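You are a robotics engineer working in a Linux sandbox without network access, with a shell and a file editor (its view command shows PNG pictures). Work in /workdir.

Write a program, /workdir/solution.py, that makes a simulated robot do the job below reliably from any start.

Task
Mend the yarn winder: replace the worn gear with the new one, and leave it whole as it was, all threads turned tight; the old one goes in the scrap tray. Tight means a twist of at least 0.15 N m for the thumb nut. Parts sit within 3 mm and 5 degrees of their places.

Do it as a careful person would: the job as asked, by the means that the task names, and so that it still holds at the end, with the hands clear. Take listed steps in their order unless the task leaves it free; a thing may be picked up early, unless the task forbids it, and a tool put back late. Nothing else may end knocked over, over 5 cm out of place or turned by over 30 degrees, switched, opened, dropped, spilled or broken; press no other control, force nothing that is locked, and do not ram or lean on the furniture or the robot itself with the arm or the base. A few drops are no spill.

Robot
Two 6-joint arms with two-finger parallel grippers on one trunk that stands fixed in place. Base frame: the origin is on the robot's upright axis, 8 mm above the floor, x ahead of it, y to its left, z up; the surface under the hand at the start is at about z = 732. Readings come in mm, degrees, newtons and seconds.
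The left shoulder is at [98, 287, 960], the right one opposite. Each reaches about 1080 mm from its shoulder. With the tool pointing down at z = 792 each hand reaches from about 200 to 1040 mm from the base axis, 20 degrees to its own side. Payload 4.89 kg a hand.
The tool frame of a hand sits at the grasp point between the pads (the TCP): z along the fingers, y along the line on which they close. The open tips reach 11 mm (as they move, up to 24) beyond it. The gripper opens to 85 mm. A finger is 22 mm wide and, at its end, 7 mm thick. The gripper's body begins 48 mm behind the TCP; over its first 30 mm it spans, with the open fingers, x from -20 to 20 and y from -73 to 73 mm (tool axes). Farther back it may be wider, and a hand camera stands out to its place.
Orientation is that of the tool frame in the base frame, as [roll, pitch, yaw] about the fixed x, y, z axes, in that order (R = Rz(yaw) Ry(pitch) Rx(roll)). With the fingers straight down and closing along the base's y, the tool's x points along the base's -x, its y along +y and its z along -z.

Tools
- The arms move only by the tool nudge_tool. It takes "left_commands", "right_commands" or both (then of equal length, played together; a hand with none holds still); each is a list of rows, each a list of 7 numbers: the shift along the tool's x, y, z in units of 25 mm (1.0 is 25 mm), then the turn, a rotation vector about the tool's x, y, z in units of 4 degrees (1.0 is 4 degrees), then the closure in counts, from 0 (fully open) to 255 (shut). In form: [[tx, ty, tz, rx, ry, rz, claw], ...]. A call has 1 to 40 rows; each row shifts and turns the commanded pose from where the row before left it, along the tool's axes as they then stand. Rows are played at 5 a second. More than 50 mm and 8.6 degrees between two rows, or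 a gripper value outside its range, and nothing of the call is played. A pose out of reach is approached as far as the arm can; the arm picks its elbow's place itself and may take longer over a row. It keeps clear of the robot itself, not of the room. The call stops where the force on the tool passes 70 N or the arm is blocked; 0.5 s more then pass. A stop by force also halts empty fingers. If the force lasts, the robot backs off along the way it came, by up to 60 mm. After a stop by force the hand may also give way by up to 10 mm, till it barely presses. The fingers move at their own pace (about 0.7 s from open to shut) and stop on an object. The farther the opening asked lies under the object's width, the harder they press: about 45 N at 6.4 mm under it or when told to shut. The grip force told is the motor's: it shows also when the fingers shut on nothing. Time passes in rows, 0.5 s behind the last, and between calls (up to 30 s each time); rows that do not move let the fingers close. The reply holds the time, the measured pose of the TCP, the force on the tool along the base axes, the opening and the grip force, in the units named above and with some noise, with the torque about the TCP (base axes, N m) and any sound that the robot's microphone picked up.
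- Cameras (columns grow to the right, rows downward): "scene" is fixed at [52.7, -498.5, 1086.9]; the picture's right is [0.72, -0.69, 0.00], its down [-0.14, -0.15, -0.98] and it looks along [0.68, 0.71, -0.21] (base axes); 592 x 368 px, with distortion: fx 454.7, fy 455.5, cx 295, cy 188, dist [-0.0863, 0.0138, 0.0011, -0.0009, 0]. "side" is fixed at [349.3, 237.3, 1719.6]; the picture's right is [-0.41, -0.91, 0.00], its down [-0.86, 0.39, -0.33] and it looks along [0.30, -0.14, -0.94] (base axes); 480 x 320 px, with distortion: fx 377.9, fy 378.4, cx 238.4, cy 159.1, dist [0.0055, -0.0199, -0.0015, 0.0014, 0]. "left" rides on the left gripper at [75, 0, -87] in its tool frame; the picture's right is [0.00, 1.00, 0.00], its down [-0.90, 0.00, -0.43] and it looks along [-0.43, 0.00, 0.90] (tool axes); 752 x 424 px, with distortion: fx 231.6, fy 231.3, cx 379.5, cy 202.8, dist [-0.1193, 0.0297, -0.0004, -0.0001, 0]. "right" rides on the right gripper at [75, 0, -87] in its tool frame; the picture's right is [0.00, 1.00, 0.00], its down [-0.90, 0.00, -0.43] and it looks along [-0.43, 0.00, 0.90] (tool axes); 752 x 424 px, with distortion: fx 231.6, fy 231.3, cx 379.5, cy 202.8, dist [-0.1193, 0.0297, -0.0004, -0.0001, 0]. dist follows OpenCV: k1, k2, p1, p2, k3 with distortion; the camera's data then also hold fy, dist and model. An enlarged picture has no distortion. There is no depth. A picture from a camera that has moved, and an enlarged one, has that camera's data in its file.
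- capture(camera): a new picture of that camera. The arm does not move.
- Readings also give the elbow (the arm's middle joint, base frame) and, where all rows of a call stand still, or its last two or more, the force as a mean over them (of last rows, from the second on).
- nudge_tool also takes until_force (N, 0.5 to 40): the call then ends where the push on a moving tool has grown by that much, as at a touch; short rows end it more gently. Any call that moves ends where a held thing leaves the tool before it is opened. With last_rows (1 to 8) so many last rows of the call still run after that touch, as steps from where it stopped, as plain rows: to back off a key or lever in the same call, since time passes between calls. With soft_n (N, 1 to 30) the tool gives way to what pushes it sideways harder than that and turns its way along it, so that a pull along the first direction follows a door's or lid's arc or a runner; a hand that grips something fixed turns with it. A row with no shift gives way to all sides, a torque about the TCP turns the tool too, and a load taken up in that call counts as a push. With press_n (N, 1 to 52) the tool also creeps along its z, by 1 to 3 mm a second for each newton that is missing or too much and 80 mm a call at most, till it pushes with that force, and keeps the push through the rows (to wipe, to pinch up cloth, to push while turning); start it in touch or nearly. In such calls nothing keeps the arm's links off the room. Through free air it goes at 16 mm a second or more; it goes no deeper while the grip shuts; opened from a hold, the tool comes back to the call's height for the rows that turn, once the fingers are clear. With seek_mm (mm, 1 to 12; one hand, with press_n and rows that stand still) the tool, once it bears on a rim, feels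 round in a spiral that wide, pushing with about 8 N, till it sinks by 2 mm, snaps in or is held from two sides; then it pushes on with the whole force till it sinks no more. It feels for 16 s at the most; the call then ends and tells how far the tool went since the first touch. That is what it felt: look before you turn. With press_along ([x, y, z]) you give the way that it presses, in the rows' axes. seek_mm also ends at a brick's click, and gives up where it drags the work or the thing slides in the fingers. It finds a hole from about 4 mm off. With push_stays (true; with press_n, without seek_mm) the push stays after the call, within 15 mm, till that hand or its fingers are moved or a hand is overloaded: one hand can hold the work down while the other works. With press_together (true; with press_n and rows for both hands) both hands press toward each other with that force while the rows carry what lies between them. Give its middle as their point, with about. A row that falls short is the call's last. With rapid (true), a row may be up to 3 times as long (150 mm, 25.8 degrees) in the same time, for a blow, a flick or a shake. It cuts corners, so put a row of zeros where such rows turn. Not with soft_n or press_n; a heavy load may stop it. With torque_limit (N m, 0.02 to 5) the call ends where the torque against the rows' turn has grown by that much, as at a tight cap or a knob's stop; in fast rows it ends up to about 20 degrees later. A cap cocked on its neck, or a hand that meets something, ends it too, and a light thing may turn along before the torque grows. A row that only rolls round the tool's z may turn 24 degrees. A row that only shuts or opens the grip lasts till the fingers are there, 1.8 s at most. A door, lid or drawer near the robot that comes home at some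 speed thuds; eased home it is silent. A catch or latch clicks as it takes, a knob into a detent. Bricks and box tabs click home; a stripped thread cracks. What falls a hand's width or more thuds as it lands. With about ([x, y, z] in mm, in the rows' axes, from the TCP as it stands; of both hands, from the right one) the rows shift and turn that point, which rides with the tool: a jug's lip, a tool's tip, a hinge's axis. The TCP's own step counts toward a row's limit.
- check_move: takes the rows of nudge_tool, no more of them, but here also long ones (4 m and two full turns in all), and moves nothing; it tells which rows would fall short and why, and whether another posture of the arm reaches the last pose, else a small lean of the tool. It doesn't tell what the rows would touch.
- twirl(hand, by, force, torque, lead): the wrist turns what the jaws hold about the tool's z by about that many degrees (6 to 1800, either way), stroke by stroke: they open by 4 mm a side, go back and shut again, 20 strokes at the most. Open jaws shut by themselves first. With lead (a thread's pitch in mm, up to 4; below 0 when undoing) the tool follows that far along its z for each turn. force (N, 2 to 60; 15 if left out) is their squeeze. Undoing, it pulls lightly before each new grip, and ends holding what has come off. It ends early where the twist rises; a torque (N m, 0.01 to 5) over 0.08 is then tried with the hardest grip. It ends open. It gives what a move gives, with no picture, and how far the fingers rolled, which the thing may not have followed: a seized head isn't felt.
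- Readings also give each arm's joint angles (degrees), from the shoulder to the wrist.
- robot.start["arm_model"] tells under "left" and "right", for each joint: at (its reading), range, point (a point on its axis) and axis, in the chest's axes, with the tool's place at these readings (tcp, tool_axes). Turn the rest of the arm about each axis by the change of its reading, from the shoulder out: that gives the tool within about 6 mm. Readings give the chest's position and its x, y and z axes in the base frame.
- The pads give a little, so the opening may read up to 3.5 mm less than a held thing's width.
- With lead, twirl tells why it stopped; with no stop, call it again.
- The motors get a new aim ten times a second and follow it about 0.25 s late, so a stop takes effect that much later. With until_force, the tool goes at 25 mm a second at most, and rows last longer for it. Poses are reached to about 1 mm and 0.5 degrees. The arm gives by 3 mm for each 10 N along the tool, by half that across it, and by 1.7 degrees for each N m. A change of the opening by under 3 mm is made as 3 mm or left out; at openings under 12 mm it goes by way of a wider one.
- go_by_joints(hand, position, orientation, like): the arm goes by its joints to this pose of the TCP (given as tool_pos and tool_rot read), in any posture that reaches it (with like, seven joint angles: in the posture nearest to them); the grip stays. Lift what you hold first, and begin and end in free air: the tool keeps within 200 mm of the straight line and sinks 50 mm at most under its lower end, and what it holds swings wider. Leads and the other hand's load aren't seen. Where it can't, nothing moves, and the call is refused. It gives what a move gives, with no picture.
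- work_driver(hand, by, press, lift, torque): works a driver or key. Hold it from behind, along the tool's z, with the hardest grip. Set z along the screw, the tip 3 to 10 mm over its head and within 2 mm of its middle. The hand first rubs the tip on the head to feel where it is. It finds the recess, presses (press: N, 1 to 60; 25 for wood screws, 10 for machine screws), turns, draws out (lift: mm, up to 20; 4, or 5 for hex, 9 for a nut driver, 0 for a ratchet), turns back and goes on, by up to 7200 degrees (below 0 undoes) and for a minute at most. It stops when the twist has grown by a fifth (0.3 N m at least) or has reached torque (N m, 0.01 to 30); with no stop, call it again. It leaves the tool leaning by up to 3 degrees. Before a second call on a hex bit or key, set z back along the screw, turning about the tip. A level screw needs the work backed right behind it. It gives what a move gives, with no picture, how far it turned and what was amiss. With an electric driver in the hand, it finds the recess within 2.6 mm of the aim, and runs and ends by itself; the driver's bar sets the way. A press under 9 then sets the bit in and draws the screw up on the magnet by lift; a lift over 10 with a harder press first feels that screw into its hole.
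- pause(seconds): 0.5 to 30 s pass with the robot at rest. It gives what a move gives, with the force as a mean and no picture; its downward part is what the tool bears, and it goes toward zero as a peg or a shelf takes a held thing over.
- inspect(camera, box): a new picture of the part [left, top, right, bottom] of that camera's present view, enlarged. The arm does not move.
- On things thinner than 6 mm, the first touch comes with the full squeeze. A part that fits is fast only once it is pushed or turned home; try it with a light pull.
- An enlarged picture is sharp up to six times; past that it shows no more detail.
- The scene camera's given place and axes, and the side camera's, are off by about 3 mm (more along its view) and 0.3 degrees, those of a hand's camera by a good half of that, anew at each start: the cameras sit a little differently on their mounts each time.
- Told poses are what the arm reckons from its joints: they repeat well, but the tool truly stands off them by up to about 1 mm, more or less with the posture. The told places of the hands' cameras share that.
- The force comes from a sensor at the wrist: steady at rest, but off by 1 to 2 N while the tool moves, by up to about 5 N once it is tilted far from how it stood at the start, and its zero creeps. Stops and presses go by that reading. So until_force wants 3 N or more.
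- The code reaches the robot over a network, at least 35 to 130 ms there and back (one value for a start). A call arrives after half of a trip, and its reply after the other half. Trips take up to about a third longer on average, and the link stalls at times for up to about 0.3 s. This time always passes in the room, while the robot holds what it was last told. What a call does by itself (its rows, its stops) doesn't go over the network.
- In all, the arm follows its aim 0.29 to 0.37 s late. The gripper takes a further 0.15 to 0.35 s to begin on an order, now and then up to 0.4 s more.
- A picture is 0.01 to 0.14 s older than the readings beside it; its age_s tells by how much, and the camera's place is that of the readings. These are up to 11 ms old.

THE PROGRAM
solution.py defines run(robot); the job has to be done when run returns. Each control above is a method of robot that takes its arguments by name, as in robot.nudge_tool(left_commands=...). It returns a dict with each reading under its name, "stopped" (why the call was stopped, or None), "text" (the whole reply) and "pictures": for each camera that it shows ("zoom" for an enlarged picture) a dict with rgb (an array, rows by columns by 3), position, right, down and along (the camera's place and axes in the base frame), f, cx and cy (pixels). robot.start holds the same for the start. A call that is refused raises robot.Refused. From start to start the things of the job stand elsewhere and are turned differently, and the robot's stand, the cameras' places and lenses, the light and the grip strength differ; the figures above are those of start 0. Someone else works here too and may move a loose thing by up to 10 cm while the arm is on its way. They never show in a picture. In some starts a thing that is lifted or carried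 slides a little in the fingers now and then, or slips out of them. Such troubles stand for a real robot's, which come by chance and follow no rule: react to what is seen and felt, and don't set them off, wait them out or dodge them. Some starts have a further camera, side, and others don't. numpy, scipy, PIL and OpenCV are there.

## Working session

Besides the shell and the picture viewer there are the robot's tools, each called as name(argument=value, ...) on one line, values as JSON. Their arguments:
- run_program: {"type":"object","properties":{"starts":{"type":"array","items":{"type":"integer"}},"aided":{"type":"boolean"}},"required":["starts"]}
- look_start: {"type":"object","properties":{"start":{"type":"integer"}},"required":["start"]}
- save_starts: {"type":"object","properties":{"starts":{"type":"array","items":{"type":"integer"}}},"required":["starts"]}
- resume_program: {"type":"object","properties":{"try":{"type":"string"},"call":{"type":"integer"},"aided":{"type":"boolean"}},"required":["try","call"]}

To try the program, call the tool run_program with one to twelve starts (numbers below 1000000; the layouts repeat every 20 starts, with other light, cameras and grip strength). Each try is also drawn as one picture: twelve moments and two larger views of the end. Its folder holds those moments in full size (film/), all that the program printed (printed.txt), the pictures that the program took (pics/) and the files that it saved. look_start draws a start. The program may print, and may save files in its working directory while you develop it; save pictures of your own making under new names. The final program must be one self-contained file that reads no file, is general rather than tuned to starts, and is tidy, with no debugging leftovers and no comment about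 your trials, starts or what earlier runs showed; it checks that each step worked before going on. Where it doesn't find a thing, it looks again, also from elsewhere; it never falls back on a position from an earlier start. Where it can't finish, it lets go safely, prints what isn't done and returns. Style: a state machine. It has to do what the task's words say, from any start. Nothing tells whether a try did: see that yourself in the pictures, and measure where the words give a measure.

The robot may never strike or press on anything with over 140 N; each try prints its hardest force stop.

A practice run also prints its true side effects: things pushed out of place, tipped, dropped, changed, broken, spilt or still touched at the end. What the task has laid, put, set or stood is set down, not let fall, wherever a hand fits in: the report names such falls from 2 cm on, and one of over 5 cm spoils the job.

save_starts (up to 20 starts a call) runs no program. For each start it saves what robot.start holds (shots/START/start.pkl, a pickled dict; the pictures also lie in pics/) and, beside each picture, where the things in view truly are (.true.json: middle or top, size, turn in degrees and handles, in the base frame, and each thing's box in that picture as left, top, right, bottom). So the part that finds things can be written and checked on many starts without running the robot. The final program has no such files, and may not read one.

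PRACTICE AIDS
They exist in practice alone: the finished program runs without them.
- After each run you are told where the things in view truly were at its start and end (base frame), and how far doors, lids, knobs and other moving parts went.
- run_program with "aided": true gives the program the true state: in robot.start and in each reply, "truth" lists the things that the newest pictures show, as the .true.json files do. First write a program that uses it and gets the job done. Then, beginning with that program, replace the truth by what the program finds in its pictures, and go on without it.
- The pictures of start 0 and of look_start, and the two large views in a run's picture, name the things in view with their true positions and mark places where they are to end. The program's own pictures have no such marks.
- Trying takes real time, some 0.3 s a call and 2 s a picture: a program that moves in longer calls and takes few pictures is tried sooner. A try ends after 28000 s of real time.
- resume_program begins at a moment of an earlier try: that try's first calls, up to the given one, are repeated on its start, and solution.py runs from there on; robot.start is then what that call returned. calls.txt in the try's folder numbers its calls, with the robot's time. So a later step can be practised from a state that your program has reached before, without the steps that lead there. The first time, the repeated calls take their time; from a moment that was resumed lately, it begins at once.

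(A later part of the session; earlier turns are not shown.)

run_program(starts=[1,2,3,4,9,10,13,17], aided=true)

```text
start 1: the program ran to its end; ended at 953 s after 253 calls; force stops 0; side effects: none; picture: runs/009_start1/film.png
truly, at the start (base frame, mm): large gear middle [602.0, 12.0, 775.0], turned -94.0 degrees; small gear middle [595.0, -95.0, 775.0], turned -94.0 degrees; new gear middle [784.0, 192.0, 757.0], turned -72.0 degrees; gear cover middle [598.0, -41.0, 802.0], turned -94.0 degrees; thumb nut middle [606.0, 83.0, 802.0], turned -94.0 degrees; thumb nut middle [590.0, -166.0, 802.0], turned -94.0 degrees; hand wheel middle [602.0, 12.0, 813.0], turned -94.0 degrees; winding cone middle [595.0, -95.0, 837.0], turned -94.0 degrees; worn gear middle [598.0, -51.0, 775.0], turned -94.0 degrees; scrap tray top [670.0, -327.0, 749.0], turned -94.0 degrees; scrap tray middle [670.0, -327.0, 756.0], turned -94.0 degrees
truly, at the end (base frame, mm): large gear middle [602.0, 12.0, 775.0], turned -94.0 degrees; small gear middle [595.0, -95.0, 775.0], turned -94.0 degrees; new gear middle [597.0, -51.0, 775.0], turned -71.0 degrees; gear cover middle [599.0, -40.0, 806.0], turned -93.0 degrees; thumb nut middle [607.0, 83.0, 803.0], turned 113.0 degrees; thumb nut middle [590.0, -166.0, 810.0], turned 168.0 degrees; hand wheel middle [602.0, 12.0, 815.0], turned -93.0 degrees; winding cone middle [547.0, -138.0, 779.0], turned -68.0 degrees; worn gear middle [670.0, -326.0, 761.0], turned -93.0 degrees; scrap tray top [670.0, -327.0, 749.0], turned -94.0 degrees; scrap tray middle [670.0, -327.0, 756.0], turned -94.0 degrees; leaflet middle [877.0, -98.0, 878.0], turned -97.0 degrees
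8 [591.1, -166.9, 827.2] 38.1 fingers rolled: 82.0 | strokes: 2 | stopped: the twist at the wrist rose to the torque asked for
   left r t 907.1 pos [589.6, -166.3, 858.6] rot [180.0, -0.1, 176.2] F [0.9, -0.1, -0.2] w 40.8 ff 0.2
    placed ([590.0, -166.0, 810.0], 168.0, 0) [ 590.  -166.2  802. ]
wheel mount left 0
    hover ([477.0, 27.0, 763.0], -94.0, 0)
      settle [np.float64(0.3)]
   down l t 917.5 pos [477.1, 27.2, 780.3] rot [-179.9, 0.0, 176.5] F [0.2, 0.8, 0.2] w 42.2 ff 0.0
   grip l t 919.1 pos [477.1, 27.3, 780.2] rot [-179.9, 0.0, 176.1] F [0.2, 0.8, 0.3] w 27.9 ff 43.9
   carried l t 922.1 pos [601.4, 12.5, 861.4] rot [-180.0, 0.1, 176.6] F [0.3, 0.8, -0.4] w 27.9 ff 43.6
    held ([602.0, 14.0, 844.0], -93.0, 0) [ 0.6  1.5 -0.4]
      settle [np.float64(1.97), np.float64(0.66), np.float64(0.42)]
   touch l t 928.1 pos [601.3, 11.1, 832.7] rot [180.0, 0.0, 176.6] F [1.0, 1.6, 0.9] w 27.9 ff 43.8
   push l t 929.1 pos [601.2, 11.1, 832.6] rot [-179.9, 0.1, 176.6] F [2.4, 3.2, 4.5] w 27.9 ff 44.0
   push l t 930.0 pos [601.3, 11.2, 832.5] rot [-179.7, 0.0, 176.6] F [1.7, 4.0, 8.4] w 27.9 ff 43.8
   push l t 931.0 pos [601.6, 11.3, 831.8] rot [-179.5, 0.1, 176.6] F [0.5, 4.8, 13.8] w 27.9 ff 43.7
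   push l t 931.9 pos [601.7, 11.3, 831.7] rot [-179.5, 0.1, 176.6] F [-1.6, 5.6, 19.5] w 27.9 ff 43.7
   push l t 932.9 pos [601.7, 11.3, 831.7] rot [-179.5, 0.2, 176.7] F [-2.8, 6.3, 23.9] w 27.9 ff 43.7
   push l t 933.8 pos [601.7, 11.3, 831.4] rot [-179.6, 0.4, 176.6] F [-4.4, 7.5, 29.9] w 27.9 ff 43.2
   push l t 934.7 pos [601.8, 11.4, 829.6] rot [-179.6, 0.5, 176.7] F [-4.4, 7.4, 30.5] w 27.9 ff 43.4
   push l t 935.7 pos [602.1, 11.4, 828.9] rot [-179.5, 0.4, 176.7] F [-4.0, 9.1, 34.5] w 27.9 ff 43.9
   push l t 936.6 pos [602.1, 11.4, 828.8] rot [-179.4, 0.4, 176.7] F [-4.8, 9.9, 38.9] w 27.9 ff 44.3
   push l t 937.6 pos [602.1, 11.5, 828.7] rot [-179.2, 0.4, 176.6] F [-6.4, 11.1, 45.1] w 27.9 ff 44.3
   push l t 938.5 pos [602.1, 11.5, 828.6] rot [-179.1, 0.4, 176.6] F [-7.1, 11.3, 49.9] w 27.9 ff 43.0
   push l t 939.5 pos [602.1, 11.6, 828.6] rot [-179.1, 0.4, 176.6] F [-8.1, 12.4, 54.7] w 27.9 ff 44.2
   eased l t 940.4 pos [602.0, 11.3, 829.0] rot [-179.6, 0.4, 176.7] F [2.2, 4.8, 9.6] w 27.9 ff 43.3
   left l t 944.0 pos [601.0, 10.6, 867.8] rot [-179.7, 0.0, 176.4] F [0.3, 0.5, -0.7] w 42.2 ff 0.0
    placed ([602.0, 12.0, 815.0], -93.0, 1) [601.5  12.4 813. ]
cone mount right 0
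    hover ([547.0, -138.0, 779.0], -68.0, 94)
TIPPED

start 2: the program ran to its end; ended at 1008 s after 264 calls; force stops 1, the hardest at 111 N; side effects: winder cone on the floor; picture: runs/009_start2/film.png
truly, at the start (base frame, mm): large gear middle [636.0, 111.0, 765.0], turned -82.0 degrees; small gear middle [651.0, 4.0, 765.0], turned -82.0 degrees; new gear middle [675.0, 370.0, 747.0], turned -42.0 degrees; gear cover middle [643.0, 58.0, 792.0], turned -82.0 degrees; thumb nut middle [626.0, 182.0, 792.0], turned -82.0 degrees; thumb nut middle [660.0, -66.0, 792.0], turned -82.0 degrees; hand wheel middle [636.0, 111.0, 803.0], turned -82.0 degrees; winding cone middle [651.0, 4.0, 826.0], turned -82.0 degrees; worn gear middle [645.0, 48.0, 765.0], turned -82.0 degrees; scrap tray top [771.0, -207.0, 739.0], turned -82.0 degrees; clipboard middle [856.0, 632.0, 744.0], turned -85.0 degrees
truly, at the end (base frame, mm): large gear middle [636.0, 111.0, 765.0], turned -82.0 degrees; small gear middle [651.0, 4.0, 765.0], turned -82.0 degrees; new gear middle [645.0, 48.0, 765.0], turned -42.0 degrees; gear cover middle [643.0, 59.0, 792.0], turned -82.0 degrees; thumb nut middle [626.0, 182.0, 792.0], turned -8.0 degrees; thumb nut middle [660.0, -66.0, 792.0], turned 37.0 degrees; hand wheel middle [636.0, 111.0, 803.0], turned -83.0 degrees; winding cone middle [-6.0, -454.0, 15.0], turned -61.0 degrees; worn gear middle [772.0, -207.0, 751.0], turned -82.0 degrees; scrap tray top [771.0, -207.0, 739.0], turned -82.0 degrees
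5.4, 110.5, 850.0] 28.1 stops so far: 1, the hardest at 111 N
      settle [np.float64(2.09), np.float64(0.65), np.float64(1.37)]
      | 993.0 [635.1, 110.8, 820.0] 28.1 stops so far: 1, the hardest at 111 N
   touch l t 993.0 pos [635.1, 110.8, 820.0] rot [180.0, 0.0, -172.5] F [0.6, -0.1, 0.4] w 28.1 ff 47.6
      | 993.9 [635.2, 110.7, 819.9] 28.1 stops so far: 1, the hardest at 111 N
   push l t 993.9 pos [635.2, 110.7, 819.9] rot [-179.9, 0.0, -172.6] F [0.0, 0.2, 4.2] w 28.1 ff 47.6
      | 994.7 [635.6, 110.5, 819.7] 28.1 stops so far: 1, the hardest at 111 N
   push l t 994.7 pos [635.6, 110.5, 819.7] rot [-179.9, -0.1, -172.6] F [-0.7, 0.8, 10.6] w 28.1 ff 47.7
      | 995.5 [635.8, 110.5, 819.6] 28.1 stops so far: 1, the hardest at 111 N
   push l t 995.5 pos [635.8, 110.5, 819.6] rot [-179.9, 0.0, -172.5] F [-2.9, 2.0, 15.9] w 28.1 ff 47.7
      | 996.5 [635.8, 110.5, 819.5] 28.1 stops so far: 1, the hardest at 111 N
   push l t 996.5 pos [635.8, 110.5, 819.5] rot [-179.9, 0.1, -172.5] F [-1.9, 0.9, 19.6] w 28.1 ff 48.3
      | 997.3 [635.8, 110.5, 819.4] 28.1 stops so far: 1, the hardest at 111 N
   push l t 997.3 pos [635.8, 110.5, 819.4] rot [-179.9, 0.2, -172.5] F [-3.8, 1.8, 25.9] w 28.1 ff 48.1
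      | 998.1 [635.8, 110.5, 819.3] 28.1 stops so far: 1, the hardest at 111 N
   push l t 998.1 pos [635.8, 110.5, 819.3] rot [-180.0, 0.4, -172.5] F [-5.3, 2.2, 30.0] w 28.1 ff 47.7
      | 999.0 [635.7, 110.7, 816.6] 28.1 heard: snap | stops so far: 1, the hardest at 111 N
   push l t 999.0 pos [635.7, 110.7, 816.6] rot [179.9, 0.4, -172.5] F [-5.8, 2.7, 31.2] w 28.1 ff 47.9
      | 999.8 [635.8, 110.7, 816.6] 28.1 stops so far: 1, the hardest at 111 N
   eased l t 999.8 pos [635.8, 110.7, 816.6] rot [179.9, 0.3, -172.5] F [-1.5, 0.5, 4.6] w 28.1 ff 47.9
      | 1001.5 [635.7, 110.7, 816.6] 41.5 stops so far: 1, the hardest at 111 N
      | 1002.7 [635.9, 110.9, 857.4] 41.5 stops so far: 1, the hardest at 111 N
   left l t 1002.7 pos [635.9, 110.9, 857.4] rot [-180.0, -0.3, -172.5] F [0.2, 0.2, -0.2] w 41.5 ff 0.1
    placed ([636.0, 111.0, 803.0], -83.0, 0) [635.7 111.5 803. ]
cone mount left 0
      | 1005.0 [528.0, -28.5, 859.6] 62.9 stops so far: 1, the hardest at 111 N
    hover ([-6.0, -454.0, 15.0], -61.0, 99)
TIPPED
      | 1007.9 [283.9, -222.4, 907.8] 62.9 left hand out of reach, approached as far as the arm can: row 11 (row 11: the arm would meet the other arm; short by 30.0 mm and 0.0 degrees) | stops so far: 1, the hardest at 111 N

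start 3: the program ran to its end; ended at 1006 s after 254 calls; force stops 0; side effects: none; picture: runs/009_start3/film.png
truly, at the start (base frame, mm): large gear middle [664.0, 142.0, 774.0], turned -89.0 degrees; small gear middle [666.0, 34.0, 774.0], turned -89.0 degrees; new gear middle [759.0, 375.0, 756.0], turned -156.0 degrees; gear cover middle [665.0, 88.0, 800.0], turned -89.0 degrees; thumb nut middle [663.0, 213.0, 800.0], turned -89.0 degrees; thumb nut middle [668.0, -37.0, 800.0], turned -89.0 degrees; hand wheel middle [664.0, 142.0, 811.0], turned -89.0 degrees; winding cone middle [666.0, 34.0, 835.0], turned -89.0 degrees; worn gear middle [666.0, 78.0, 774.0], turned -89.0 degrees; scrap tray top [760.0, -191.0, 747.0], turned -89.0 degrees; scrap tray middle [760.0, -191.0, 754.0], turned -89.0 degrees
truly, at the end (base frame, mm): large gear middle [664.0, 142.0, 774.0], turned -89.0 degrees; small gear middle [666.0, 34.0, 774.0], turned -89.0 degrees; new gear middle [665.0, 78.0, 774.0], turned -156.0 degrees; gear cover middle [666.0, 87.0, 800.0], turned -89.0 degrees; thumb nut middle [663.0, 213.0, 800.0], turned -14.0 degrees; thumb nut middle [668.0, -37.0, 800.0], turned 66.0 degrees; hand wheel middle [664.0, 142.0, 811.0], turned -91.0 degrees; winding cone middle [595.0, -56.0, 763.0], turned -165.0 degrees; worn gear middle [760.0, -191.0, 760.0], turned -89.0 degrees; scrap tray top [760.0, -191.0, 747.0], turned -89.0 degrees; scrap tray middle [760.0, -191.0, 754.0], turned -89.0 degrees; leaflet middle [954.0, 187.0, 876.0], turned -89.0 degrees
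64(0.77), np.float64(0.88)]
   touch r t 809.6 pos [667.7, -36.9, 826.4] rot [-179.9, -0.1, -178.9] F [-0.6, 0.1, 1.0] w 25.1 ff 51.0
      | 873.9 [666.8, -37.5, 823.5] 38.1 fingers rolled: 1030.0 | strokes: 7
      | 942.2 [667.5, -37.1, 820.8] 38.3 fingers rolled: 1030.0 | strokes: 7
      | 962.5 [667.8, -36.8, 820.0] 39.2 fingers rolled: 92.0 | strokes: 3 | stopped: the twist at the wrist rose to the torque asked for
   left r t 968.5 pos [667.7, -36.8, 851.0] rot [179.9, -0.2, -179.2] F [-0.1, 0.5, -0.2] w 39.2 ff 0.1
    placed ([668.0, -37.0, 800.0], 66.0, 0) [668. -37. 800.]
wheel mount left 0
    hover ([539.0, 145.0, 761.0], -90.0, 0)
      settle [np.float64(0.71), np.float64(0.57), np.float64(0.79)]
   down l t 981.0 pos [539.6, 144.8, 778.1] rot [-179.8, 0.2, -178.4] F [-0.1, 0.5, 0.3] w 42.1 ff 0.1
   grip l t 982.5 pos [539.5, 144.8, 778.3] rot [-179.8, 0.2, -178.4] F [-0.4, 0.4, 0.8] w 28.1 ff 51.2
   carried l t 985.2 pos [664.1, 140.6, 860.2] rot [-180.0, 0.0, -178.9] F [-0.7, 0.2, -0.3] w 28.1 ff 51.5
    held ([663.0, 140.0, 844.0], -90.0, 0) [-1.1 -0.6  0.8]
      settle [np.float64(2.64), np.float64(0.94), np.float64(0.9)]
   touch l t 990.8 pos [665.7, 142.7, 829.3] rot [-180.0, 0.0, -178.9] F [0.0, 0.2, 1.3] w 28.1 ff 50.4
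   push l t 991.7 pos [665.8, 142.6, 829.2] rot [-179.9, 0.2, -178.9] F [-0.6, 0.6, 4.6] w 28.1 ff 51.0
   push l t 992.6 pos [665.9, 142.5, 829.1] rot [-179.9, 0.2, -178.9] F [-2.7, 1.7, 11.5] w 28.1 ff 51.0
   push l t 993.4 pos [665.8, 142.5, 829.1] rot [-179.9, 0.2, -178.9] F [-3.8, 1.8, 15.9] w 28.1 ff 50.6
   push l t 994.3 pos [665.9, 142.5, 829.0] rot [-180.0, 0.2, -178.9] F [-5.6, 2.4, 22.1] w 28.1 ff 50.9
   push l t 995.1 pos [665.9, 142.5, 828.9] rot [-180.0, 0.2, -178.9] F [-6.6, 2.8, 26.5] w 28.1 ff 50.8
   push l t 996.0 pos [665.9, 142.6, 828.6] rot [179.9, 0.3, -178.9] F [-7.6, 3.1, 30.1] w 28.1 ff 51.1
   push l t 996.9 pos [666.4, 142.4, 826.6] rot [179.9, 0.3, -178.9] F [-6.9, 3.0, 31.2] w 28.1 ff 50.6
      | 997.7 [666.4, 142.6, 824.2] 28.1 heard: snap
   push l t 997.7 pos [666.4, 142.6, 824.2] rot [179.9, 0.2, -178.9] F [-9.0, 3.7, 32.3] w 28.1 ff 50.6
   eased l t 998.6 pos [666.4, 142.7, 824.2] rot [179.9, 0.2, -178.9] F [-1.0, 0.4, 4.0] w 28.1 ff 50.7
   left l t 1001.5 pos [666.3, 142.9, 865.7] rot [179.9, 0.2, -178.9] F [0.1, 0.1, -0.3] w 41.6 ff 0.0
    placed ([664.0, 142.0, 811.0], -91.0, 0) [664.4 142.  811. ]
cone mount left 0
    hover ([595.0, -56.0, 763.0], -165.0, 99)
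TIPPED

start 4: the program ran to its end; ended at 507 s after 117 calls; force stops 1, the hardest at 92 N; side effects: none; picture: runs/009_start4/film.png
truly, at the start (base frame, mm): large gear middle [778.0, 57.0, 767.0], turned -103.0 degrees; small gear middle [753.0, -48.0, 767.0], turned -103.0 degrees; new gear middle [802.0, 258.0, 749.0], turned 56.0 degrees; gear cover middle [766.0, 5.0, 794.0], turned -103.0 degrees; thumb nut middle [794.0, 126.0, 794.0], turned -103.0 degrees; thumb nut middle [737.0, -117.0, 794.0], turned -103.0 degrees; hand wheel middle [778.0, 57.0, 805.0], turned -103.0 degrees; winding cone middle [753.0, -48.0, 828.0], turned -103.0 degrees; worn gear middle [764.0, -5.0, 767.0], turned -103.0 degrees; scrap tray top [789.0, -288.0, 741.0], turned -103.0 degrees; scrap tray middle [789.0, -288.0, 748.0], turned -103.0 degrees
truly, at the end (base frame, mm): 
row 1 (row 1: joint 6 at its end (1 is at the shoulder); short by 5.0 mm and 8.0 degrees)
nut1 remove left 0
    hover ([794.0, 126.0, 794.0], -103.0, 0)
      settle [np.float64(0.98), np.float64(0.73), np.float64(0.71)]
   down l t 288.1 pos [794.5, 125.7, 813.7] rot [-180.0, 0.0, 166.9] F [-0.8, 0.4, -0.5] w 40.0 ff 0.1
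      | 358.0 [794.4, 126.3, 817.0] 38.8 fingers rolled: -870.0 | strokes: 6
      | 430.7 [794.0, 126.8, 820.9] 38.8 fingers rolled: -870.0 | strokes: 6
      | 472.3 [794.3, 127.0, 827.8] 26.0 fingers rolled: -510.0 | strokes: 4 | stopped: it has come off its thread and is still held
   carried l t 480.1 pos [696.9, 174.6, 776.2] rot [179.9, -0.3, 167.0] F [-0.2, 0.1, -0.7] w 26.0 ff 45.5
    held ([697.0, 175.0, 755.0], -162.0, 0) [ 0.1  0.4 -2.2]
      settle [np.float64(2.13), np.float64(0.51), np.float64(0.59)]
   touch l t 484.8 pos [697.7, 173.9, 766.5] rot [-179.9, 0.2, 166.5] F [-0.2, 0.5, -0.6] w 26.0 ff 45.4
   left l t 487.1 pos [697.8, 173.9, 797.8] rot [-179.9, 0.2, 166.5] F [-0.3, 0.4, -1.0] w 39.6 ff 0.1
    placed ([698.0, 174.0, 745.0], -163.0, 0) [697.5 174.5 745. ]
      | 488.1 [733.7, -109.0, 865.3] 40.4 right hand out of reach, approached as far as the arm can: row 1 (row 1: joint 6 at its end (1 is at the shoulder); short by 5.0 mm and 8.0 degrees)
cover remove left 0
    hover ([766.0, 5.0, 794.0], -103.0, 0)
      settle [np.float64(0.73), np.float64(1.29), np.float64(0.52)]
   down l t 496.5 pos [766.0, 5.1, 813.6] rot [-179.9, 0.2, 167.0] F [-0.6, 0.2, -1.0] w 25.6 ff 0.1
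   grip l t 498.0 pos [765.9, 5.1, 813.7] rot [-179.9, 0.2, 166.5] F [-0.1, 0.7, -1.0] w 12.0 ff 46.0
   pulled l t 501.5 pos [765.7, 4.6, 850.3] rot [-180.0, 0.2, 166.5] F [-0.6, 0.0, -3.5] w 12.0 ff 45.3
      | 503.1 [726.3, 20.1, 854.4] 12.0 stops so far: 1, the hardest at 92 N | stopped in row 6 (left hand): the force on the tool passed its limit at 92 N (the readings are from after the stop) (hand on the other arm); the commanded pose is now the measured one
   carried l t 503.1 pos [726.3, 20.1, 854.4] rot [179.2, -2.8, 174.7] F [-0.3, 1.3, -3.5] w 12.0 ff 45.7
    held ([725.0, 19.0, 835.0], -95.0, 3) [-1.3 -1.1 -0.4]
      | 505.0 [726.9, 19.2, 855.2] 12.0 stops so far: 1, the hardest at 92 N
   paused l t 505.0 pos [726.9, 19.2, 855.2] rot [179.1, -2.9, 175.1] F [2.9, -0.3, -3.3] w 12.0 ff 45.1
    SLIPPED ([726.0, 20.0, 836.0], -95.0, 3)
      | 507.2 [727.1, 19.4, 936.4] 50.4 stops so far: 1, the hardest at 92 N
    SLIPPED None

start 9: the program ran to its end; ended at 1283 s after 298 calls; force stops 0; side effects: none; picture: runs/009_start9/film.png
truly, at the start (base frame, mm): large gear middle [789.0, 117.0, 762.0], turned -101.0 degrees; small gear middle [767.0, 11.0, 762.0], turned -101.0 degrees; new gear middle [621.0, 76.0, 744.0], turned 94.0 degrees; gear cover middle [778.0, 64.0, 789.0], turned -101.0 degrees; thumb nut middle [803.0, 186.0, 789.0], turned -101.0 degrees; thumb nut middle [753.0, -59.0, 789.0], turned -101.0 degrees; hand wheel middle [789.0, 117.0, 800.0], turned -101.0 degrees; winding cone middle [767.0, 11.0, 823.0], turned -101.0 degrees; worn gear middle [776.0, 54.0, 762.0], turned -101.0 degrees; scrap tray top [811.0, -229.0, 736.0], turned -101.0 degrees; scrap tray middle [811.0, -229.0, 743.0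], turned -101.0 degrees
truly, at the end (base frame, mm): large gear middle [789.0, 117.0, 762.0], turned -101.0 degrees; small gear middle [767.0, 11.0, 762.0], turned -101.0 degrees; new gear middle [776.0, 54.0, 762.0], turned 92.0 degrees; gear cover middle [778.0, 63.0, 789.0], turned -102.0 degrees; thumb nut middle [803.0, 186.0, 789.0], turned 15.0 degrees; thumb nut middle [753.0, -59.0, 789.0], turned 59.0 degrees; hand wheel middle [789.0, 117.0, 800.0], turned -101.0 degrees; winding cone middle [767.0, 11.0, 823.0], turned -101.0 degrees; worn gear middle [811.0, -229.0, 748.0], turned -102.0 degrees; scrap tray top [811.0, -229.0, 736.0], turned -101.0 degrees
 -0.3, 19.2] w 28.0 ff 43.8
   push l t 1239.3 pos [788.4, 116.6, 817.5] rot [179.9, 1.2, 168.5] F [-1.6, 0.7, 22.7] w 28.0 ff 44.4
   push l t 1240.1 pos [788.4, 116.6, 817.4] rot [179.9, 1.3, 168.5] F [-3.3, 1.3, 28.7] w 28.0 ff 43.3
   push l t 1240.9 pos [788.4, 116.7, 817.2] rot [179.9, 1.4, 168.4] F [-6.1, 0.7, 32.2] w 28.0 ff 43.8
      | 1241.8 [788.0, 116.4, 815.6] 28.0 heard: snap
   push l t 1241.8 pos [788.0, 116.4, 815.6] rot [179.9, 1.5, 168.4] F [-5.9, 2.4, 33.9] w 28.0 ff 43.9
   eased l t 1242.6 pos [788.1, 116.4, 815.6] rot [179.9, 1.3, 168.4] F [-2.8, 0.6, 10.5] w 28.0 ff 43.8
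   left l t 1245.6 pos [788.3, 116.6, 854.1] rot [-180.0, 0.6, 168.4] F [-0.2, 0.0, -1.0] w 42.0 ff 0.1
    placed ([789.0, 117.0, 800.0], -101.0, 0) [788.8 116.4 800. ]
cone mount left 0
    hover ([607.0, -147.0, 773.0], -101.0, 0)
      settle [np.float64(0.47), np.float64(0.46), np.float64(1.03)]
   down l t 1255.0 pos [606.6, -147.0, 793.7] rot [-179.9, -0.1, 168.4] F [-0.2, 0.2, 0.7] w 46.8 ff 0.0
   grip l t 1257.1 pos [606.6, -147.0, 793.8] rot [-179.9, -0.1, 168.4] F [-0.4, 0.5, 1.4] w 32.8 ff 43.9
   carried l t 1260.7 pos [768.6, 11.5, 874.6] rot [-179.9, -0.1, 168.4] F [0.4, -0.4, -0.4] w 32.8 ff 44.1
    held ([769.0, 12.0, 854.0], -101.0, 0) [ 0.4  0.5 -0.1]
      settle [np.float64(2.73), np.float64(0.61), np.float64(0.64)]
   touch l t 1266.3 pos [766.6, 10.5, 844.8] rot [-180.0, 0.0, 168.4] F [0.3, 0.0, 0.6] w 32.8 ff 44.0
   push l t 1267.1 pos [766.5, 10.5, 844.7] rot [-180.0, 0.1, 168.5] F [1.1, 0.9, 3.4] w 32.8 ff 44.2
   push l t 1268.0 pos [766.7, 10.4, 844.7] rot [-180.0, 0.0, 168.4] F [-0.9, 0.7, 9.1] w 32.8 ff 44.0
   push l t 1268.9 pos [766.7, 10.4, 844.6] rot [-180.0, 0.1, 168.5] F [-0.4, 2.3, 12.7] w 32.8 ff 43.9
   push l t 1269.7 pos [766.7, 10.4, 844.5] rot [179.9, 0.2, 168.5] F [-2.0, 2.8, 18.3] w 32.8 ff 43.8
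   push l t 1270.5 pos [766.8, 10.4, 844.5] rot [179.9, 0.2, 168.5] F [-2.7, 3.4, 21.8] w 32.8 ff 43.3
   push l t 1271.4 pos [766.9, 10.4, 844.4] rot [179.9, 0.2, 168.5] F [-4.0, 4.1, 27.7] w 32.8 ff 44.0
      | 1272.2 [766.6, 10.7, 843.5] 32.8 heard: snap
   push l t 1272.2 pos [766.6, 10.7, 843.5] rot [-180.0, 0.2, 168.5] F [-5.2, 5.1, 29.0] w 32.8 ff 43.9
   eased l t 1273.0 pos [766.6, 10.7, 843.5] rot [-180.0, 0.2, 168.5] F [0.4, 2.0, 9.0] w 32.8 ff 42.9
   left l t 1276.2 pos [766.8, 9.6, 902.2] rot [-180.0, 0.2, 168.5] F [0.6, -0.7, -0.6] w 47.2 ff 0.1
    placed ([767.0, 11.0, 823.0], -101.0, 0) [767.2  10.6 823.5]

start 10: the program ran to its end; ended at 979 s after 618 calls; force stops 0; side effects: winder nut0 on the floor; picture: runs/009_start10/film.png
truly, at the start (base frame, mm): large gear middle [735.0, -90.0, 768.0], turned -95.0 degrees; small gear middle [726.0, -198.0, 768.0], turned -95.0 degrees; new gear middle [850.0, 57.0, 750.0], turned 60.0 degrees; gear cover middle [730.0, -144.0, 795.0], turned -95.0 degrees; thumb nut middle [741.0, -19.0, 795.0], turned -95.0 degrees; thumb nut middle [720.0, -268.0, 795.0], turned -95.0 degrees; hand wheel middle [735.0, -90.0, 806.0], turned -95.0 degrees; winding cone middle [726.0, -198.0, 829.0], turned -95.0 degrees; worn gear middle [729.0, -154.0, 768.0], turned -95.0 degrees; scrap tray top [796.0, -431.0, 742.0], turned -95.0 degrees; scrap tray middle [796.0, -431.0, 749.0], turned -95.0 degrees
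truly, at the end (base frame, mm): large gear middle [735.0, -90.0, 768.0], turned -95.0 degrees; small gear middle [726.0, -198.0, 768.0], turned -95.0 degrees; new gear middle [850.0, 57.0, 750.0], turned 60.0 degrees; gear cover middle [731.0, -144.0, 795.0], turned -95.0 degrees; thumb nut middle [-2235.0, -2392.0, 6.0], turned 125.0 degrees; thumb nut middle [613.0, -294.0, 746.0], turned 42.0 degrees; hand wheel middle [611.0, -74.0, 756.0], turned -95.0 degrees; winding cone middle [600.0, -203.0, 779.0], turned -95.0 degrees; worn gear middle [729.0, -154.0, 768.0], turned -95.0 degrees; scrap tray top [796.0, -431.0, 742.0], turned -95.0 degrees
7.2 right hand out of reach, approached as far as the arm can: row 1 (row 1: joint 6 at its end (1 is at the shoulder); short by 21.0 mm and 7.0 degrees)
      | 966.7 [441.3, 90.9, 788.4] 47.2 right hand out of reach, approached as far as the arm can: row 1 (row 1: joint 6 at its end (1 is at the shoulder); short by 14.0 mm and 5.0 degrees)
      | 967.7 [441.9, 90.2, 787.9] 47.2 right hand out of reach, approached as far as the arm can: row 1 (row 1: joint 6 at its end (1 is at the shoulder); short by 14.0 mm and 5.0 degrees)
      | 968.6 [441.2, 88.8, 788.0] 47.2 right hand out of reach, approached as far as the arm can: row 1 (row 1: joint 6 at its end (1 is at the shoulder); short by 14.0 mm and 5.0 degrees)
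      settle [np.float64(340.03), np.float64(339.2), np.float64(338.4)]
      | 969.5 [441.2, 88.9, 788.0] 47.2 right hand out of reach, approached as far as the arm can: row 1 (row 1: joint 6 at its end (1 is at the shoulder); short by 4.0 mm and 2.0 degrees)
      | 970.4 [438.6, 87.5, 788.6] 47.2 right hand out of reach, approached as far as the arm can: row 1 (row 1: joint 6 at its end (1 is at the shoulder); short by 3.0 mm and 2.0 degrees)
   down r t 970.4 pos [438.6, 87.5, 788.6] rot [137.2, 25.4, 51.2] F [-2.7, 1.2, -1.9] w 47.2 ff 0.1
   grip r t 972.2 pos [439.0, 87.7, 788.7] rot [137.2, 25.4, 51.4] F [-2.8, 0.7, -1.8] w 0.0 ff 34.6
      | 973.1 [439.0, 87.8, 788.7] 0.0 right hand out of reach, approached as far as the arm can: row 1 (row 1: joint 6 at its end (1 is at the shoulder); short by 6.0 mm and 7.0 degrees)
   carried r t 973.1 pos [439.0, 87.8, 788.7] rot [137.2, 25.3, 51.4] F [-2.9, 1.1, -1.8] w 0.0 ff 34.7
    held ([600.0, -203.0, 779.0], -95.0, 0) [ 161.  -290.8   10.8]
   paused r t 974.7 pos [439.0, 87.8, 788.7] rot [137.2, 25.3, 51.4] F [-3.1, 0.8, -1.9] w 0.0 ff 34.3
    SLIPPED ([600.0, -203.0, 779.0], -95.0, 0)
      | 976.4 [437.9, 88.2, 789.7] 50.4 right hand out of reach, approached as far as the arm can: row 1 (row 1: joint 6 at its end (1 is at the shoulder); short by 9.0 mm and 7.0 degrees)
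    SLIPPED ([600.0, -203.0, 779.0], -95.0, 0)
      | 978.0 [437.3, 89.0, 789.7] 85.2 right hand out of reach, approached as far as the arm can: row 1 (row 1: joint 6 at its end (1 is at the shoulder); short by 9.0 mm and 8.0 degrees)
      | 979.0 [436.2, 88.8, 790.6] 85.2 right hand out of reach, approached as far as the arm can: row 1 (row 1: joint 6 at its end (1 is at the shoulder); short by 12.0 mm and 8.0 degrees)

start 13: the program ran to its end; ended at 1019 s after 271 calls; force stops 0; side effects: none; picture: runs/009_start13/film.png
truly, at the start (base frame, mm): large gear middle [717.0, -117.0, 774.0], turned -99.0 degrees; small gear middle [699.0, -223.0, 774.0], turned -99.0 degrees; new gear middle [779.0, 55.0, 756.0], turned 75.0 degrees; gear cover middle [708.0, -170.0, 801.0], turned -99.0 degrees; thumb nut middle [728.0, -47.0, 801.0], turned -99.0 degrees; thumb nut middle [688.0, -293.0, 801.0], turned -99.0 degrees; hand wheel middle [717.0, -117.0, 812.0], turned -99.0 degrees; winding cone middle [699.0, -223.0, 835.0], turned -99.0 degrees; worn gear middle [706.0, -180.0, 774.0], turned -99.0 degrees; scrap tray top [752.0, -461.0, 748.0], turned -99.0 degrees; scrap tray middle [752.0, -461.0, 755.0], turned -99.0 degrees
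truly, at the end (base frame, mm): large gear middle [717.0, -117.0, 774.0], turned -99.0 degrees; small gear middle [699.0, -223.0, 774.0], turned -99.0 degrees; new gear middle [706.0, -180.0, 774.0], turned 70.0 degrees; gear cover middle [708.0, -170.0, 801.0], turned -99.0 degrees; thumb nut middle [728.0, -47.0, 801.0], turned -109.0 degrees; thumb nut middle [688.0, -293.0, 801.0], turned -158.0 degrees; hand wheel middle [717.0, -117.0, 812.0], turned -99.0 degrees; winding cone middle [699.0, -223.0, 835.0], turned -107.0 degrees; worn gear middle [752.0, -461.0, 760.0], turned -99.0 degrees; scrap tray top [752.0, -461.0, 748.0], turned -99.0 degrees; scrap tray middle [752.0, -461.0, 755.0], turned -99.0 degrees
-1.6, 22.5] w 28.1 ff 39.5
   push r t 974.9 pos [716.7, -116.5, 830.2] rot [179.8, 0.0, 171.0] F [-7.5, -2.0, 26.8] w 28.1 ff 39.5
   push r t 975.9 pos [716.7, -116.5, 830.0] rot [179.9, 0.2, 171.0] F [-9.5, -2.3, 32.8] w 28.1 ff 39.8
   push r t 976.8 pos [716.8, -116.6, 828.8] rot [179.9, 0.5, 171.0] F [-9.8, -2.9, 33.9] w 28.1 ff 39.9
      | 977.7 [717.1, -117.0, 825.3] 28.1 heard: snap
   push r t 977.7 pos [717.1, -117.0, 825.3] rot [179.9, 0.3, 171.1] F [-6.1, -1.4, 32.2] w 28.1 ff 40.1
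   eased r t 978.6 pos [717.1, -117.0, 825.4] rot [-180.0, 0.2, 171.1] F [1.5, -0.5, 6.1] w 28.1 ff 40.1
   left r t 981.7 pos [716.4, -116.7, 866.5] rot [-180.0, 0.2, 171.1] F [-0.5, 0.4, 0.5] w 42.0 ff 0.0
    placed ([717.0, -117.0, 812.0], -99.0, 0) [ 716.7 -116.7  812. ]
cone mount right 0
    hover ([392.0, -192.0, 785.0], -106.0, 0)
    MOVED at hover
    hover ([392.0, -192.0, 785.0], -106.0, 0)
      settle [np.float64(0.41), np.float64(0.46), np.float64(1.02)]
   down r t 993.6 pos [392.5, -192.8, 806.6] rot [-179.9, 0.1, 170.9] F [-0.8, -0.6, 1.3] w 46.8 ff 0.0
   grip r t 995.2 pos [392.5, -192.9, 806.7] rot [-179.9, 0.1, 170.9] F [-0.8, -0.4, 1.4] w 32.4 ff 39.3
   carried r t 999.5 pos [699.8, -222.1, 887.7] rot [-179.9, 0.1, 170.9] F [-1.0, 0.1, 1.3] w 32.4 ff 40.0
    held ([699.0, -222.0, 867.0], -107.0, 0) [-0.8  0.1 -0.2]
      settle [np.float64(1.43), np.float64(0.36), np.float64(0.53)]
   touch r t 1005.5 pos [700.1, -223.2, 857.6] rot [-179.9, 0.1, 170.9] F [-0.5, 0.0, 2.2] w 32.4 ff 39.4
   push r t 1006.4 pos [700.2, -223.2, 857.5] rot [-179.9, 0.1, 170.9] F [-1.4, 0.2, 5.7] w 32.4 ff 39.5
   push r t 1007.3 pos [700.5, -223.2, 857.4] rot [-179.8, 0.1, 170.9] F [-3.0, -0.5, 12.0] w 32.4 ff 39.8
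   push r t 1008.2 pos [700.4, -223.4, 857.4] rot [-179.9, 0.3, 170.9] F [-1.4, 0.2, 16.0] w 32.4 ff 39.2
   push r t 1009.1 pos [700.5, -223.5, 857.3] rot [-179.9, 0.3, 170.9] F [-2.6, 0.0, 22.2] w 32.4 ff 39.9
   push r t 1010.1 pos [700.6, -223.6, 857.2] rot [-179.9, 0.3, 170.9] F [-3.3, -0.6, 26.6] w 32.4 ff 39.8
      | 1011.0 [700.1, -223.6, 856.4] 32.4 heard: snap
   push r t 1011.0 pos [700.1, -223.6, 856.4] rot [-179.8, 0.3, 170.9] F [-8.3, -1.0, 31.2] w 32.4 ff 39.5
   eased r t 1011.9 pos [700.1, -223.6, 856.5] rot [-179.8, 0.2, 170.9] F [-1.2, 0.4, 3.9] w 32.4 ff 39.5
   left r t 1014.8 pos [700.0, -223.4, 918.0] rot [180.0, 0.0, 171.0] F [-0.8, 0.5, 0.2] w 46.8 ff 0.1
    placed ([699.0, -223.0, 835.0], -107.0, 0) [ 699.3 -223.3  835.5]

start 17: the program ran to its end; ended at 1249 s after 276 calls; force stops 0; side effects: none; picture: runs/009_start17/film.png
truly, at the start (base frame, mm): large gear middle [695.0, -100.0, 763.0], turned -103.0 degrees; small gear middle [671.0, -205.0, 763.0], turned -103.0 degrees; new gear middle [542.0, -240.0, 745.0], turned -101.0 degrees; gear cover middle [683.0, -153.0, 790.0], turned -103.0 degrees; thumb nut middle [711.0, -31.0, 790.0], turned -103.0 degrees; thumb nut middle [655.0, -275.0, 790.0], turned -103.0 degrees; hand wheel middle [695.0, -100.0, 801.0], turned -103.0 degrees; winding cone middle [671.0, -205.0, 825.0], turned -103.0 degrees; worn gear middle [681.0, -163.0, 763.0], turned -103.0 degrees; scrap tray top [707.0, -446.0, 737.0], turned -103.0 degrees; scrap tray middle [707.0, -446.0, 744.0], turned -103.0 degrees; leaflet middle [924.0, -162.0, 866.0], turned -113.0 degrees
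truly, at the end (base frame, mm): large gear middle [695.0, -100.0, 763.0], turned -103.0 degrees; small gear middle [671.0, -205.0, 763.0], turned -103.0 degrees; new gear middle [680.0, -162.0, 763.0], turned -101.0 degrees; gear cover middle [683.0, -154.0, 790.0], turned -103.0 degrees; thumb nut middle [711.0, -31.0, 790.0], turned 23.0 degrees; thumb nut middle [655.0, -275.0, 790.0], turned 24.0 degrees; hand wheel middle [695.0, -100.0, 801.0], turned -102.0 degrees; winding cone middle [671.0, -205.0, 825.0], turned -103.0 degrees; worn gear middle [706.0, -446.0, 749.0], turned -103.0 degrees; scrap tray top [707.0, -446.0, 737.0], turned -103.0 degrees; scrap tray middle [707.0, -446.0, 744.0], turned -103.0 degrees
, -99.7, 819.0] rot [-180.0, 0.1, 167.2] F [-4.3, -2.3, 15.0] w 27.9 ff 41.5
   push r t 1206.9 pos [695.0, -99.6, 819.0] rot [-180.0, 0.1, 167.2] F [-5.8, -3.1, 20.9] w 27.9 ff 41.8
   push r t 1207.8 pos [695.0, -99.6, 818.9] rot [-180.0, 0.1, 167.2] F [-7.4, -3.3, 25.6] w 27.9 ff 42.1
   push r t 1208.7 pos [695.0, -99.6, 818.7] rot [-180.0, 0.3, 167.2] F [-9.2, -3.9, 31.6] w 27.9 ff 41.8
   push r t 1209.6 pos [695.7, -99.6, 815.9] rot [-180.0, 0.3, 167.2] F [-7.2, -4.2, 30.2] w 27.9 ff 41.2
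      | 1210.5 [695.3, -100.1, 815.1] 27.9 heard: snap
   push r t 1210.5 pos [695.3, -100.1, 815.1] rot [-180.0, 0.2, 167.2] F [-10.0, -7.4, 33.4] w 27.9 ff 42.1
   eased r t 1211.4 pos [695.3, -100.1, 815.1] rot [-180.0, 0.2, 167.2] F [-1.9, -3.8, 7.4] w 27.9 ff 41.7
   left r t 1214.5 pos [695.7, -99.2, 855.0] rot [-180.0, 0.1, 167.2] F [-0.2, -0.9, 0.1] w 42.0 ff 0.1
    placed ([695.0, -100.0, 801.0], -102.0, 0) [ 695.1 -100.4  801. ]
cone mount right 0
    hover ([507.0, -359.0, 775.0], -103.0, 0)
      settle [np.float64(0.73), np.float64(0.75), np.float64(1.02)]
   down r t 1224.5 pos [507.8, -358.8, 795.2] rot [179.9, -0.1, 167.2] F [-0.5, -0.3, 0.6] w 46.9 ff 0.1
   grip r t 1226.5 pos [507.7, -358.8, 795.4] rot [-179.8, 0.2, 167.2] F [-0.1, -0.5, 0.0] w 32.8 ff 41.5
   carried r t 1230.0 pos [671.0, -205.3, 876.1] rot [-179.8, -0.3, 167.2] F [-1.1, -0.8, -0.4] w 32.8 ff 41.5
    held ([670.0, -205.0, 855.0], -103.0, 1) [-1.   0.3 -0.6]
      settle [np.float64(1.87), np.float64(0.64), np.float64(0.87)]
   touch r t 1235.9 pos [672.0, -205.7, 846.8] rot [179.9, 0.1, 167.2] F [-1.3, -0.8, 1.5] w 32.8 ff 41.6
   push r t 1236.8 pos [672.0, -205.6, 846.6] rot [179.9, 0.1, 167.2] F [-1.6, -1.0, 4.9] w 32.8 ff 41.6
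   push r t 1237.7 pos [671.9, -205.6, 846.5] rot [179.9, 0.2, 167.2] F [-3.3, -1.5, 11.2] w 32.8 ff 42.2
   push r t 1238.6 pos [671.9, -205.5, 846.4] rot [179.9, 0.2, 167.2] F [-4.7, -1.7, 15.9] w 32.8 ff 41.7
   push r t 1239.5 pos [672.0, -205.5, 846.3] rot [179.9, 0.2, 167.2] F [-5.8, -2.2, 22.1] w 32.8 ff 41.8
      | 1240.4 [671.8, -205.6, 845.3] 32.8 heard: snap
   push r t 1240.4 pos [671.8, -205.6, 845.3] rot [180.0, 0.1, 167.2] F [-8.2, -2.2, 25.2] w 32.8 ff 41.6
   eased r t 1241.3 pos [671.5, -205.6, 845.3] rot [180.0, 0.2, 167.2] F [-1.6, -0.5, 2.4] w 32.8 ff 41.7
   left r t 1244.3 pos [671.9, -206.2, 906.7] rot [179.6, -0.3, 167.2] F [0.2, -0.8, 0.3] w 47.3 ff 0.1
    placed ([671.0, -205.0, 825.0], -103.0, 0) [ 670.9 -205.6  824.5]
```

```bash
cd /workdir; ls runs; grep -n -E "MOVED|SLID|SLIPPED|TIPPED" runs/*/printed.txt
```

```text
002_start0
003_start0
004_start0
005_start0
006_start0
007_start0
008_start0
009_start1
009_start10
009_start13
009_start17
009_start2
009_start3
009_start4
009_start9
runs/009_start1/printed.txt:49:    SLID
runs/009_start1/printed.txt:62:    SLID
runs/009_start1/printed.txt:159:TIPPED
runs/009_start10/printed.txt:78:    SLIPPED ([730.0, -144.0, 795.0], -95.0, 0)
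runs/009_start10/printed.txt:80:    SLIPPED ([730.0, -144.0, 795.0], -95.0, 0)
runs/009_start10/printed.txt:96:    SLIPPED ([730.0, -144.0, 795.0], -95.0, 0)
runs/009_start10/printed.txt:98:    SLIPPED ([730.0, -144.0, 795.0], -95.0, 0)
runs/009_start10/printed.txt:114:    SLIPPED ([730.0, -144.0, 795.0], -95.0, 0)
runs/009_start10/printed.txt:116:    SLIPPED ([730.0, -144.0, 795.0], -95.0, 0)
runs/009_start10/printed.txt:132:    SLIPPED ([730.0, -144.0, 795.0], -95.0, 0)
runs/009_start10/printed.txt:134:    SLIPPED ([730.0, -144.0, 795.0], -95.0, 0)
runs/009_start10/printed.txt:151:    SLIPPED ([729.0, -154.0, 768.0], -95.0, 0)
runs/009_start10/printed.txt:153:    SLIPPED ([729.0, -154.0, 768.0], -95.0, 0)
runs/009_start10/printed.txt:169:    SLIPPED ([729.0, -154.0, 768.0], -95.0, 0)
runs/009_start10/printed.txt:171:    SLIPPED ([729.0, -154.0, 768.0], -95.0, 0)
runs/009_start10/printed.txt:187:    SLIPPED ([729.0, -154.0, 768.0], -95.0, 0)
runs/009_start10/printed.txt:189:    SLIPPED ([729.0, -154.0, 768.0], -95.0, 0)
runs/009_start10/printed.txt:205:    SLIPPED ([729.0, -154.0, 768.0], -95.0, 0)
runs/009_start10/printed.txt:207:    SLIPPED ([729.0, -154.0, 768.0], -95.0, 0)
runs/009_start10/printed.txt:224:    SLIPPED ([850.0, 57.0, 750.0], 60.0, 0)
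runs/009_start10/printed.txt:225:    SLIPPED ([850.0, 57.0, 750.0], 60.0, 0)
runs/009_start10/printed.txt:242:    SLIPPED ([850.0, 57.0, 750.0], 60.0, 0)
runs/009_start10/printed.txt:243:    SLIPPED ([850.0, 57.0, 750.0], 60.0, 0)
runs/009_start10/printed.txt:260:    SLIPPED ([850.0, 57.0, 750.0], 60.0, 0)
runs/009_start10/printed.txt:261:    SLIPPED ([850.0, 57.0, 750.0], 60.0, 0)
runs/009_start10/printed.txt:278:    SLIPPED ([850.0, 57.0, 750.0], 60.0, 0)
runs/009_start10/printed.txt:279:    SLIPPED ([850.0, 57.0, 750.0], 60.0, 0)
runs/009_start10/printed.txt:296:    SLIPPED ([730.0, -144.0, 795.0], -95.0, 0)
runs/009_start10/printed.txt:298:    SLIPPED ([730.0, -144.0, 795.0], -95.0, 0)
runs/009_start10/printed.txt:315:    SLIPPED ([730.0, -144.0, 795.0], -95.0, 0)
runs/009_start10/printed.txt:317:    SLIPPED ([730.0, -144.0, 795.0], -95.0, 0)
runs/009_start10/printed.txt:334:    SLIPPED ([730.0, -144.0, 795.0], -95.0, 0)
runs/009_start10/printed.txt:336:    SLIPPED ([730.0, -144.0, 795.0], -95.0, 0)
runs/009_start10/printed.txt:354:    SLIPPED ([731.0, -144.0, 795.0], -95.0, 0)
runs/009_start10/printed.txt:356:    SLIPPED ([731.0, -144.0, 795.0], -95.0, 0)
runs/009_start10/printed.txt:361:    MOVED at hover
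runs/009_start10/printed.txt:376:    SLIPPED ([613.0, -294.0, 746.0], 42.0, 0)
runs/009_start10/printed.txt:378:    SLIPPED ([613.0, -294.0, 746.0], 42.0, 0)
runs/009_start10/printed.txt:396:    SLIPPED ([613.0, -294.0, 746.0], 42.0, 0)
runs/009_start10/printed.txt:398:    SLIPPED ([613.0, -294.0, 746.0], 42.0, 0)
runs/009_start10/printed.txt:416:    SLIPPED ([613.0, -294.0, 746.0], 42.0, 0)
runs/009_start10/printed.txt:418:    SLIPPED ([613.0, -294.0, 746.0], 42.0, 0)
runs/009_start10/printed.txt:436:    SLIPPED ([613.0, -294.0, 746.0], 42.0, 0)
runs/009_start10/printed.txt:438:    SLIPPED ([613.0, -294.0, 746.0], 42.0, 0)
runs/009_start10/printed.txt:456:    SLIPPED ([613.0, -294.0, 746.0], 42.0, 0)
runs/009_start10/printed.txt:458:    SLIPPED ([613.0, -294.0, 746.0], 42.0, 0)
runs/009_start10/printed.txt:476:    SLIPPED ([613.0, -294.0, 746.0], 42.0, 0)
runs/009_start10/printed.txt:478:    SLIPPED ([613.0, -294.0, 746.0], 42.0, 0)
runs/009_start10/printed.txt:496:    SLIPPED ([613.0, -294.0, 746.0], 42.0, 0)
runs/009_start10/printed.txt:498:    SLIPPED ([613.0, -294.0, 746.0], 42.0, 0)
runs/009_start10/printed.txt:516:    SLIPPED ([613.0, -294.0, 746.0], 42.0, 0)
runs/009_start10/printed.txt:518:    SLIPPED ([613.0, -294.0, 746.0], 42.0, 0)
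runs/009_start10/printed.txt:535:    SLIPPED ([611.0, -74.0, 756.0], -95.0, 0)
runs/009_start10/printed.txt:537:    SLIPPED ([611.0, -74.0, 756.0], -95.0, 0)
runs/009_start10/printed.txt:554:    SLIPPED ([611.0, -74.0, 756.0], -95.0, 0)
runs/009_start10/printed.txt:556:    SLIPPED ([611.0, -74.0, 756.0], -95.0, 0)
runs/009_start10/printed.txt:573:    SLIPPED ([611.0, -74.0, 756.0], -95.0, 0)
runs/009_start10/printed.txt:575:    SLIPPED ([611.0, -74.0, 756.0], -95.0, 0)
runs/009_start10/printed.txt:592:    SLIPPED ([611.0, -74.0, 756.0], -95.0, 0)
runs/009_start10/printed.txt:594:    SLIPPED ([611.0, -74.0, 756.0], -95.0, 0)
runs/009_start10/printed.txt:611:    SLIPPED ([600.0, -203.0, 779.0], -95.0, 0)
runs/009_start10/printed.txt:613:    SLIPPED ([600.0, -203.0, 779.0], -95.0, 0)
runs/009_start10/printed.txt:630:    SLIPPED ([600.0, -203.0, 779.0], -95.0, 0)
runs/009_start10/printed.txt:632:    SLIPPED ([600.0, -203.0, 779.0], -95.0, 0)
runs/009_start10/printed.txt:649:    SLIPPED ([600.0, -203.0, 779.0], -95.0, 0)
runs/009_start10/printed.txt:651:    SLIPPED ([600.0, -203.0, 779.0], -95.0, 0)
runs/009_start10/printed.txt:668:    SLIPPED ([600.0, -203.0, 779.0], -95.0, 0)
runs/009_start10/printed.txt:670:    SLIPPED ([600.0, -203.0, 779.0], -95.0, 0)
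runs/009_start13/printed.txt:95:    SLID
runs/009_start13/printed.txt:151:    MOVED at hover
runs/009_start17/printed.txt:24:    SLID
runs/009_start17/printed.txt:53:    SLID
runs/009_start2/printed.txt:49:    SLID
runs/009_start2/printed.txt:65:    SLIPPED ([409.0, 22.0, 809.0], -82.0, 16)
runs/009_start2/printed.txt:67:    SLIPPED ([426.0, -2.0, 749.0], -67.0, 0)
runs/009_start2/printed.txt:276:TIPPED
runs/009_start3/printed.txt:23:    SLID
runs/009_start3/printed.txt:50:    SLID
runs/009_start3/printed.txt:63:    SLID
runs/009_start3/printed.txt:156:TIPPED
runs/009_start4/printed.txt:76:    SLIPPED ([726.0, 20.0, 836.0], -95.0, 3)
runs/009_start4/printed.txt:78:    SLIPPED None
runs/009_start9/printed.txt:23:    SLID
runs/009_start9/printed.txt:54:    SLIPPED ([803.0, 186.0, 796.0], 23.0, 0)
runs/009_start9/printed.txt:55:    SLIPPED ([803.0, 186.0, 796.0], 23.0, 0)
runs/009_start9/printed.txt:93:    MOVED at hover
```

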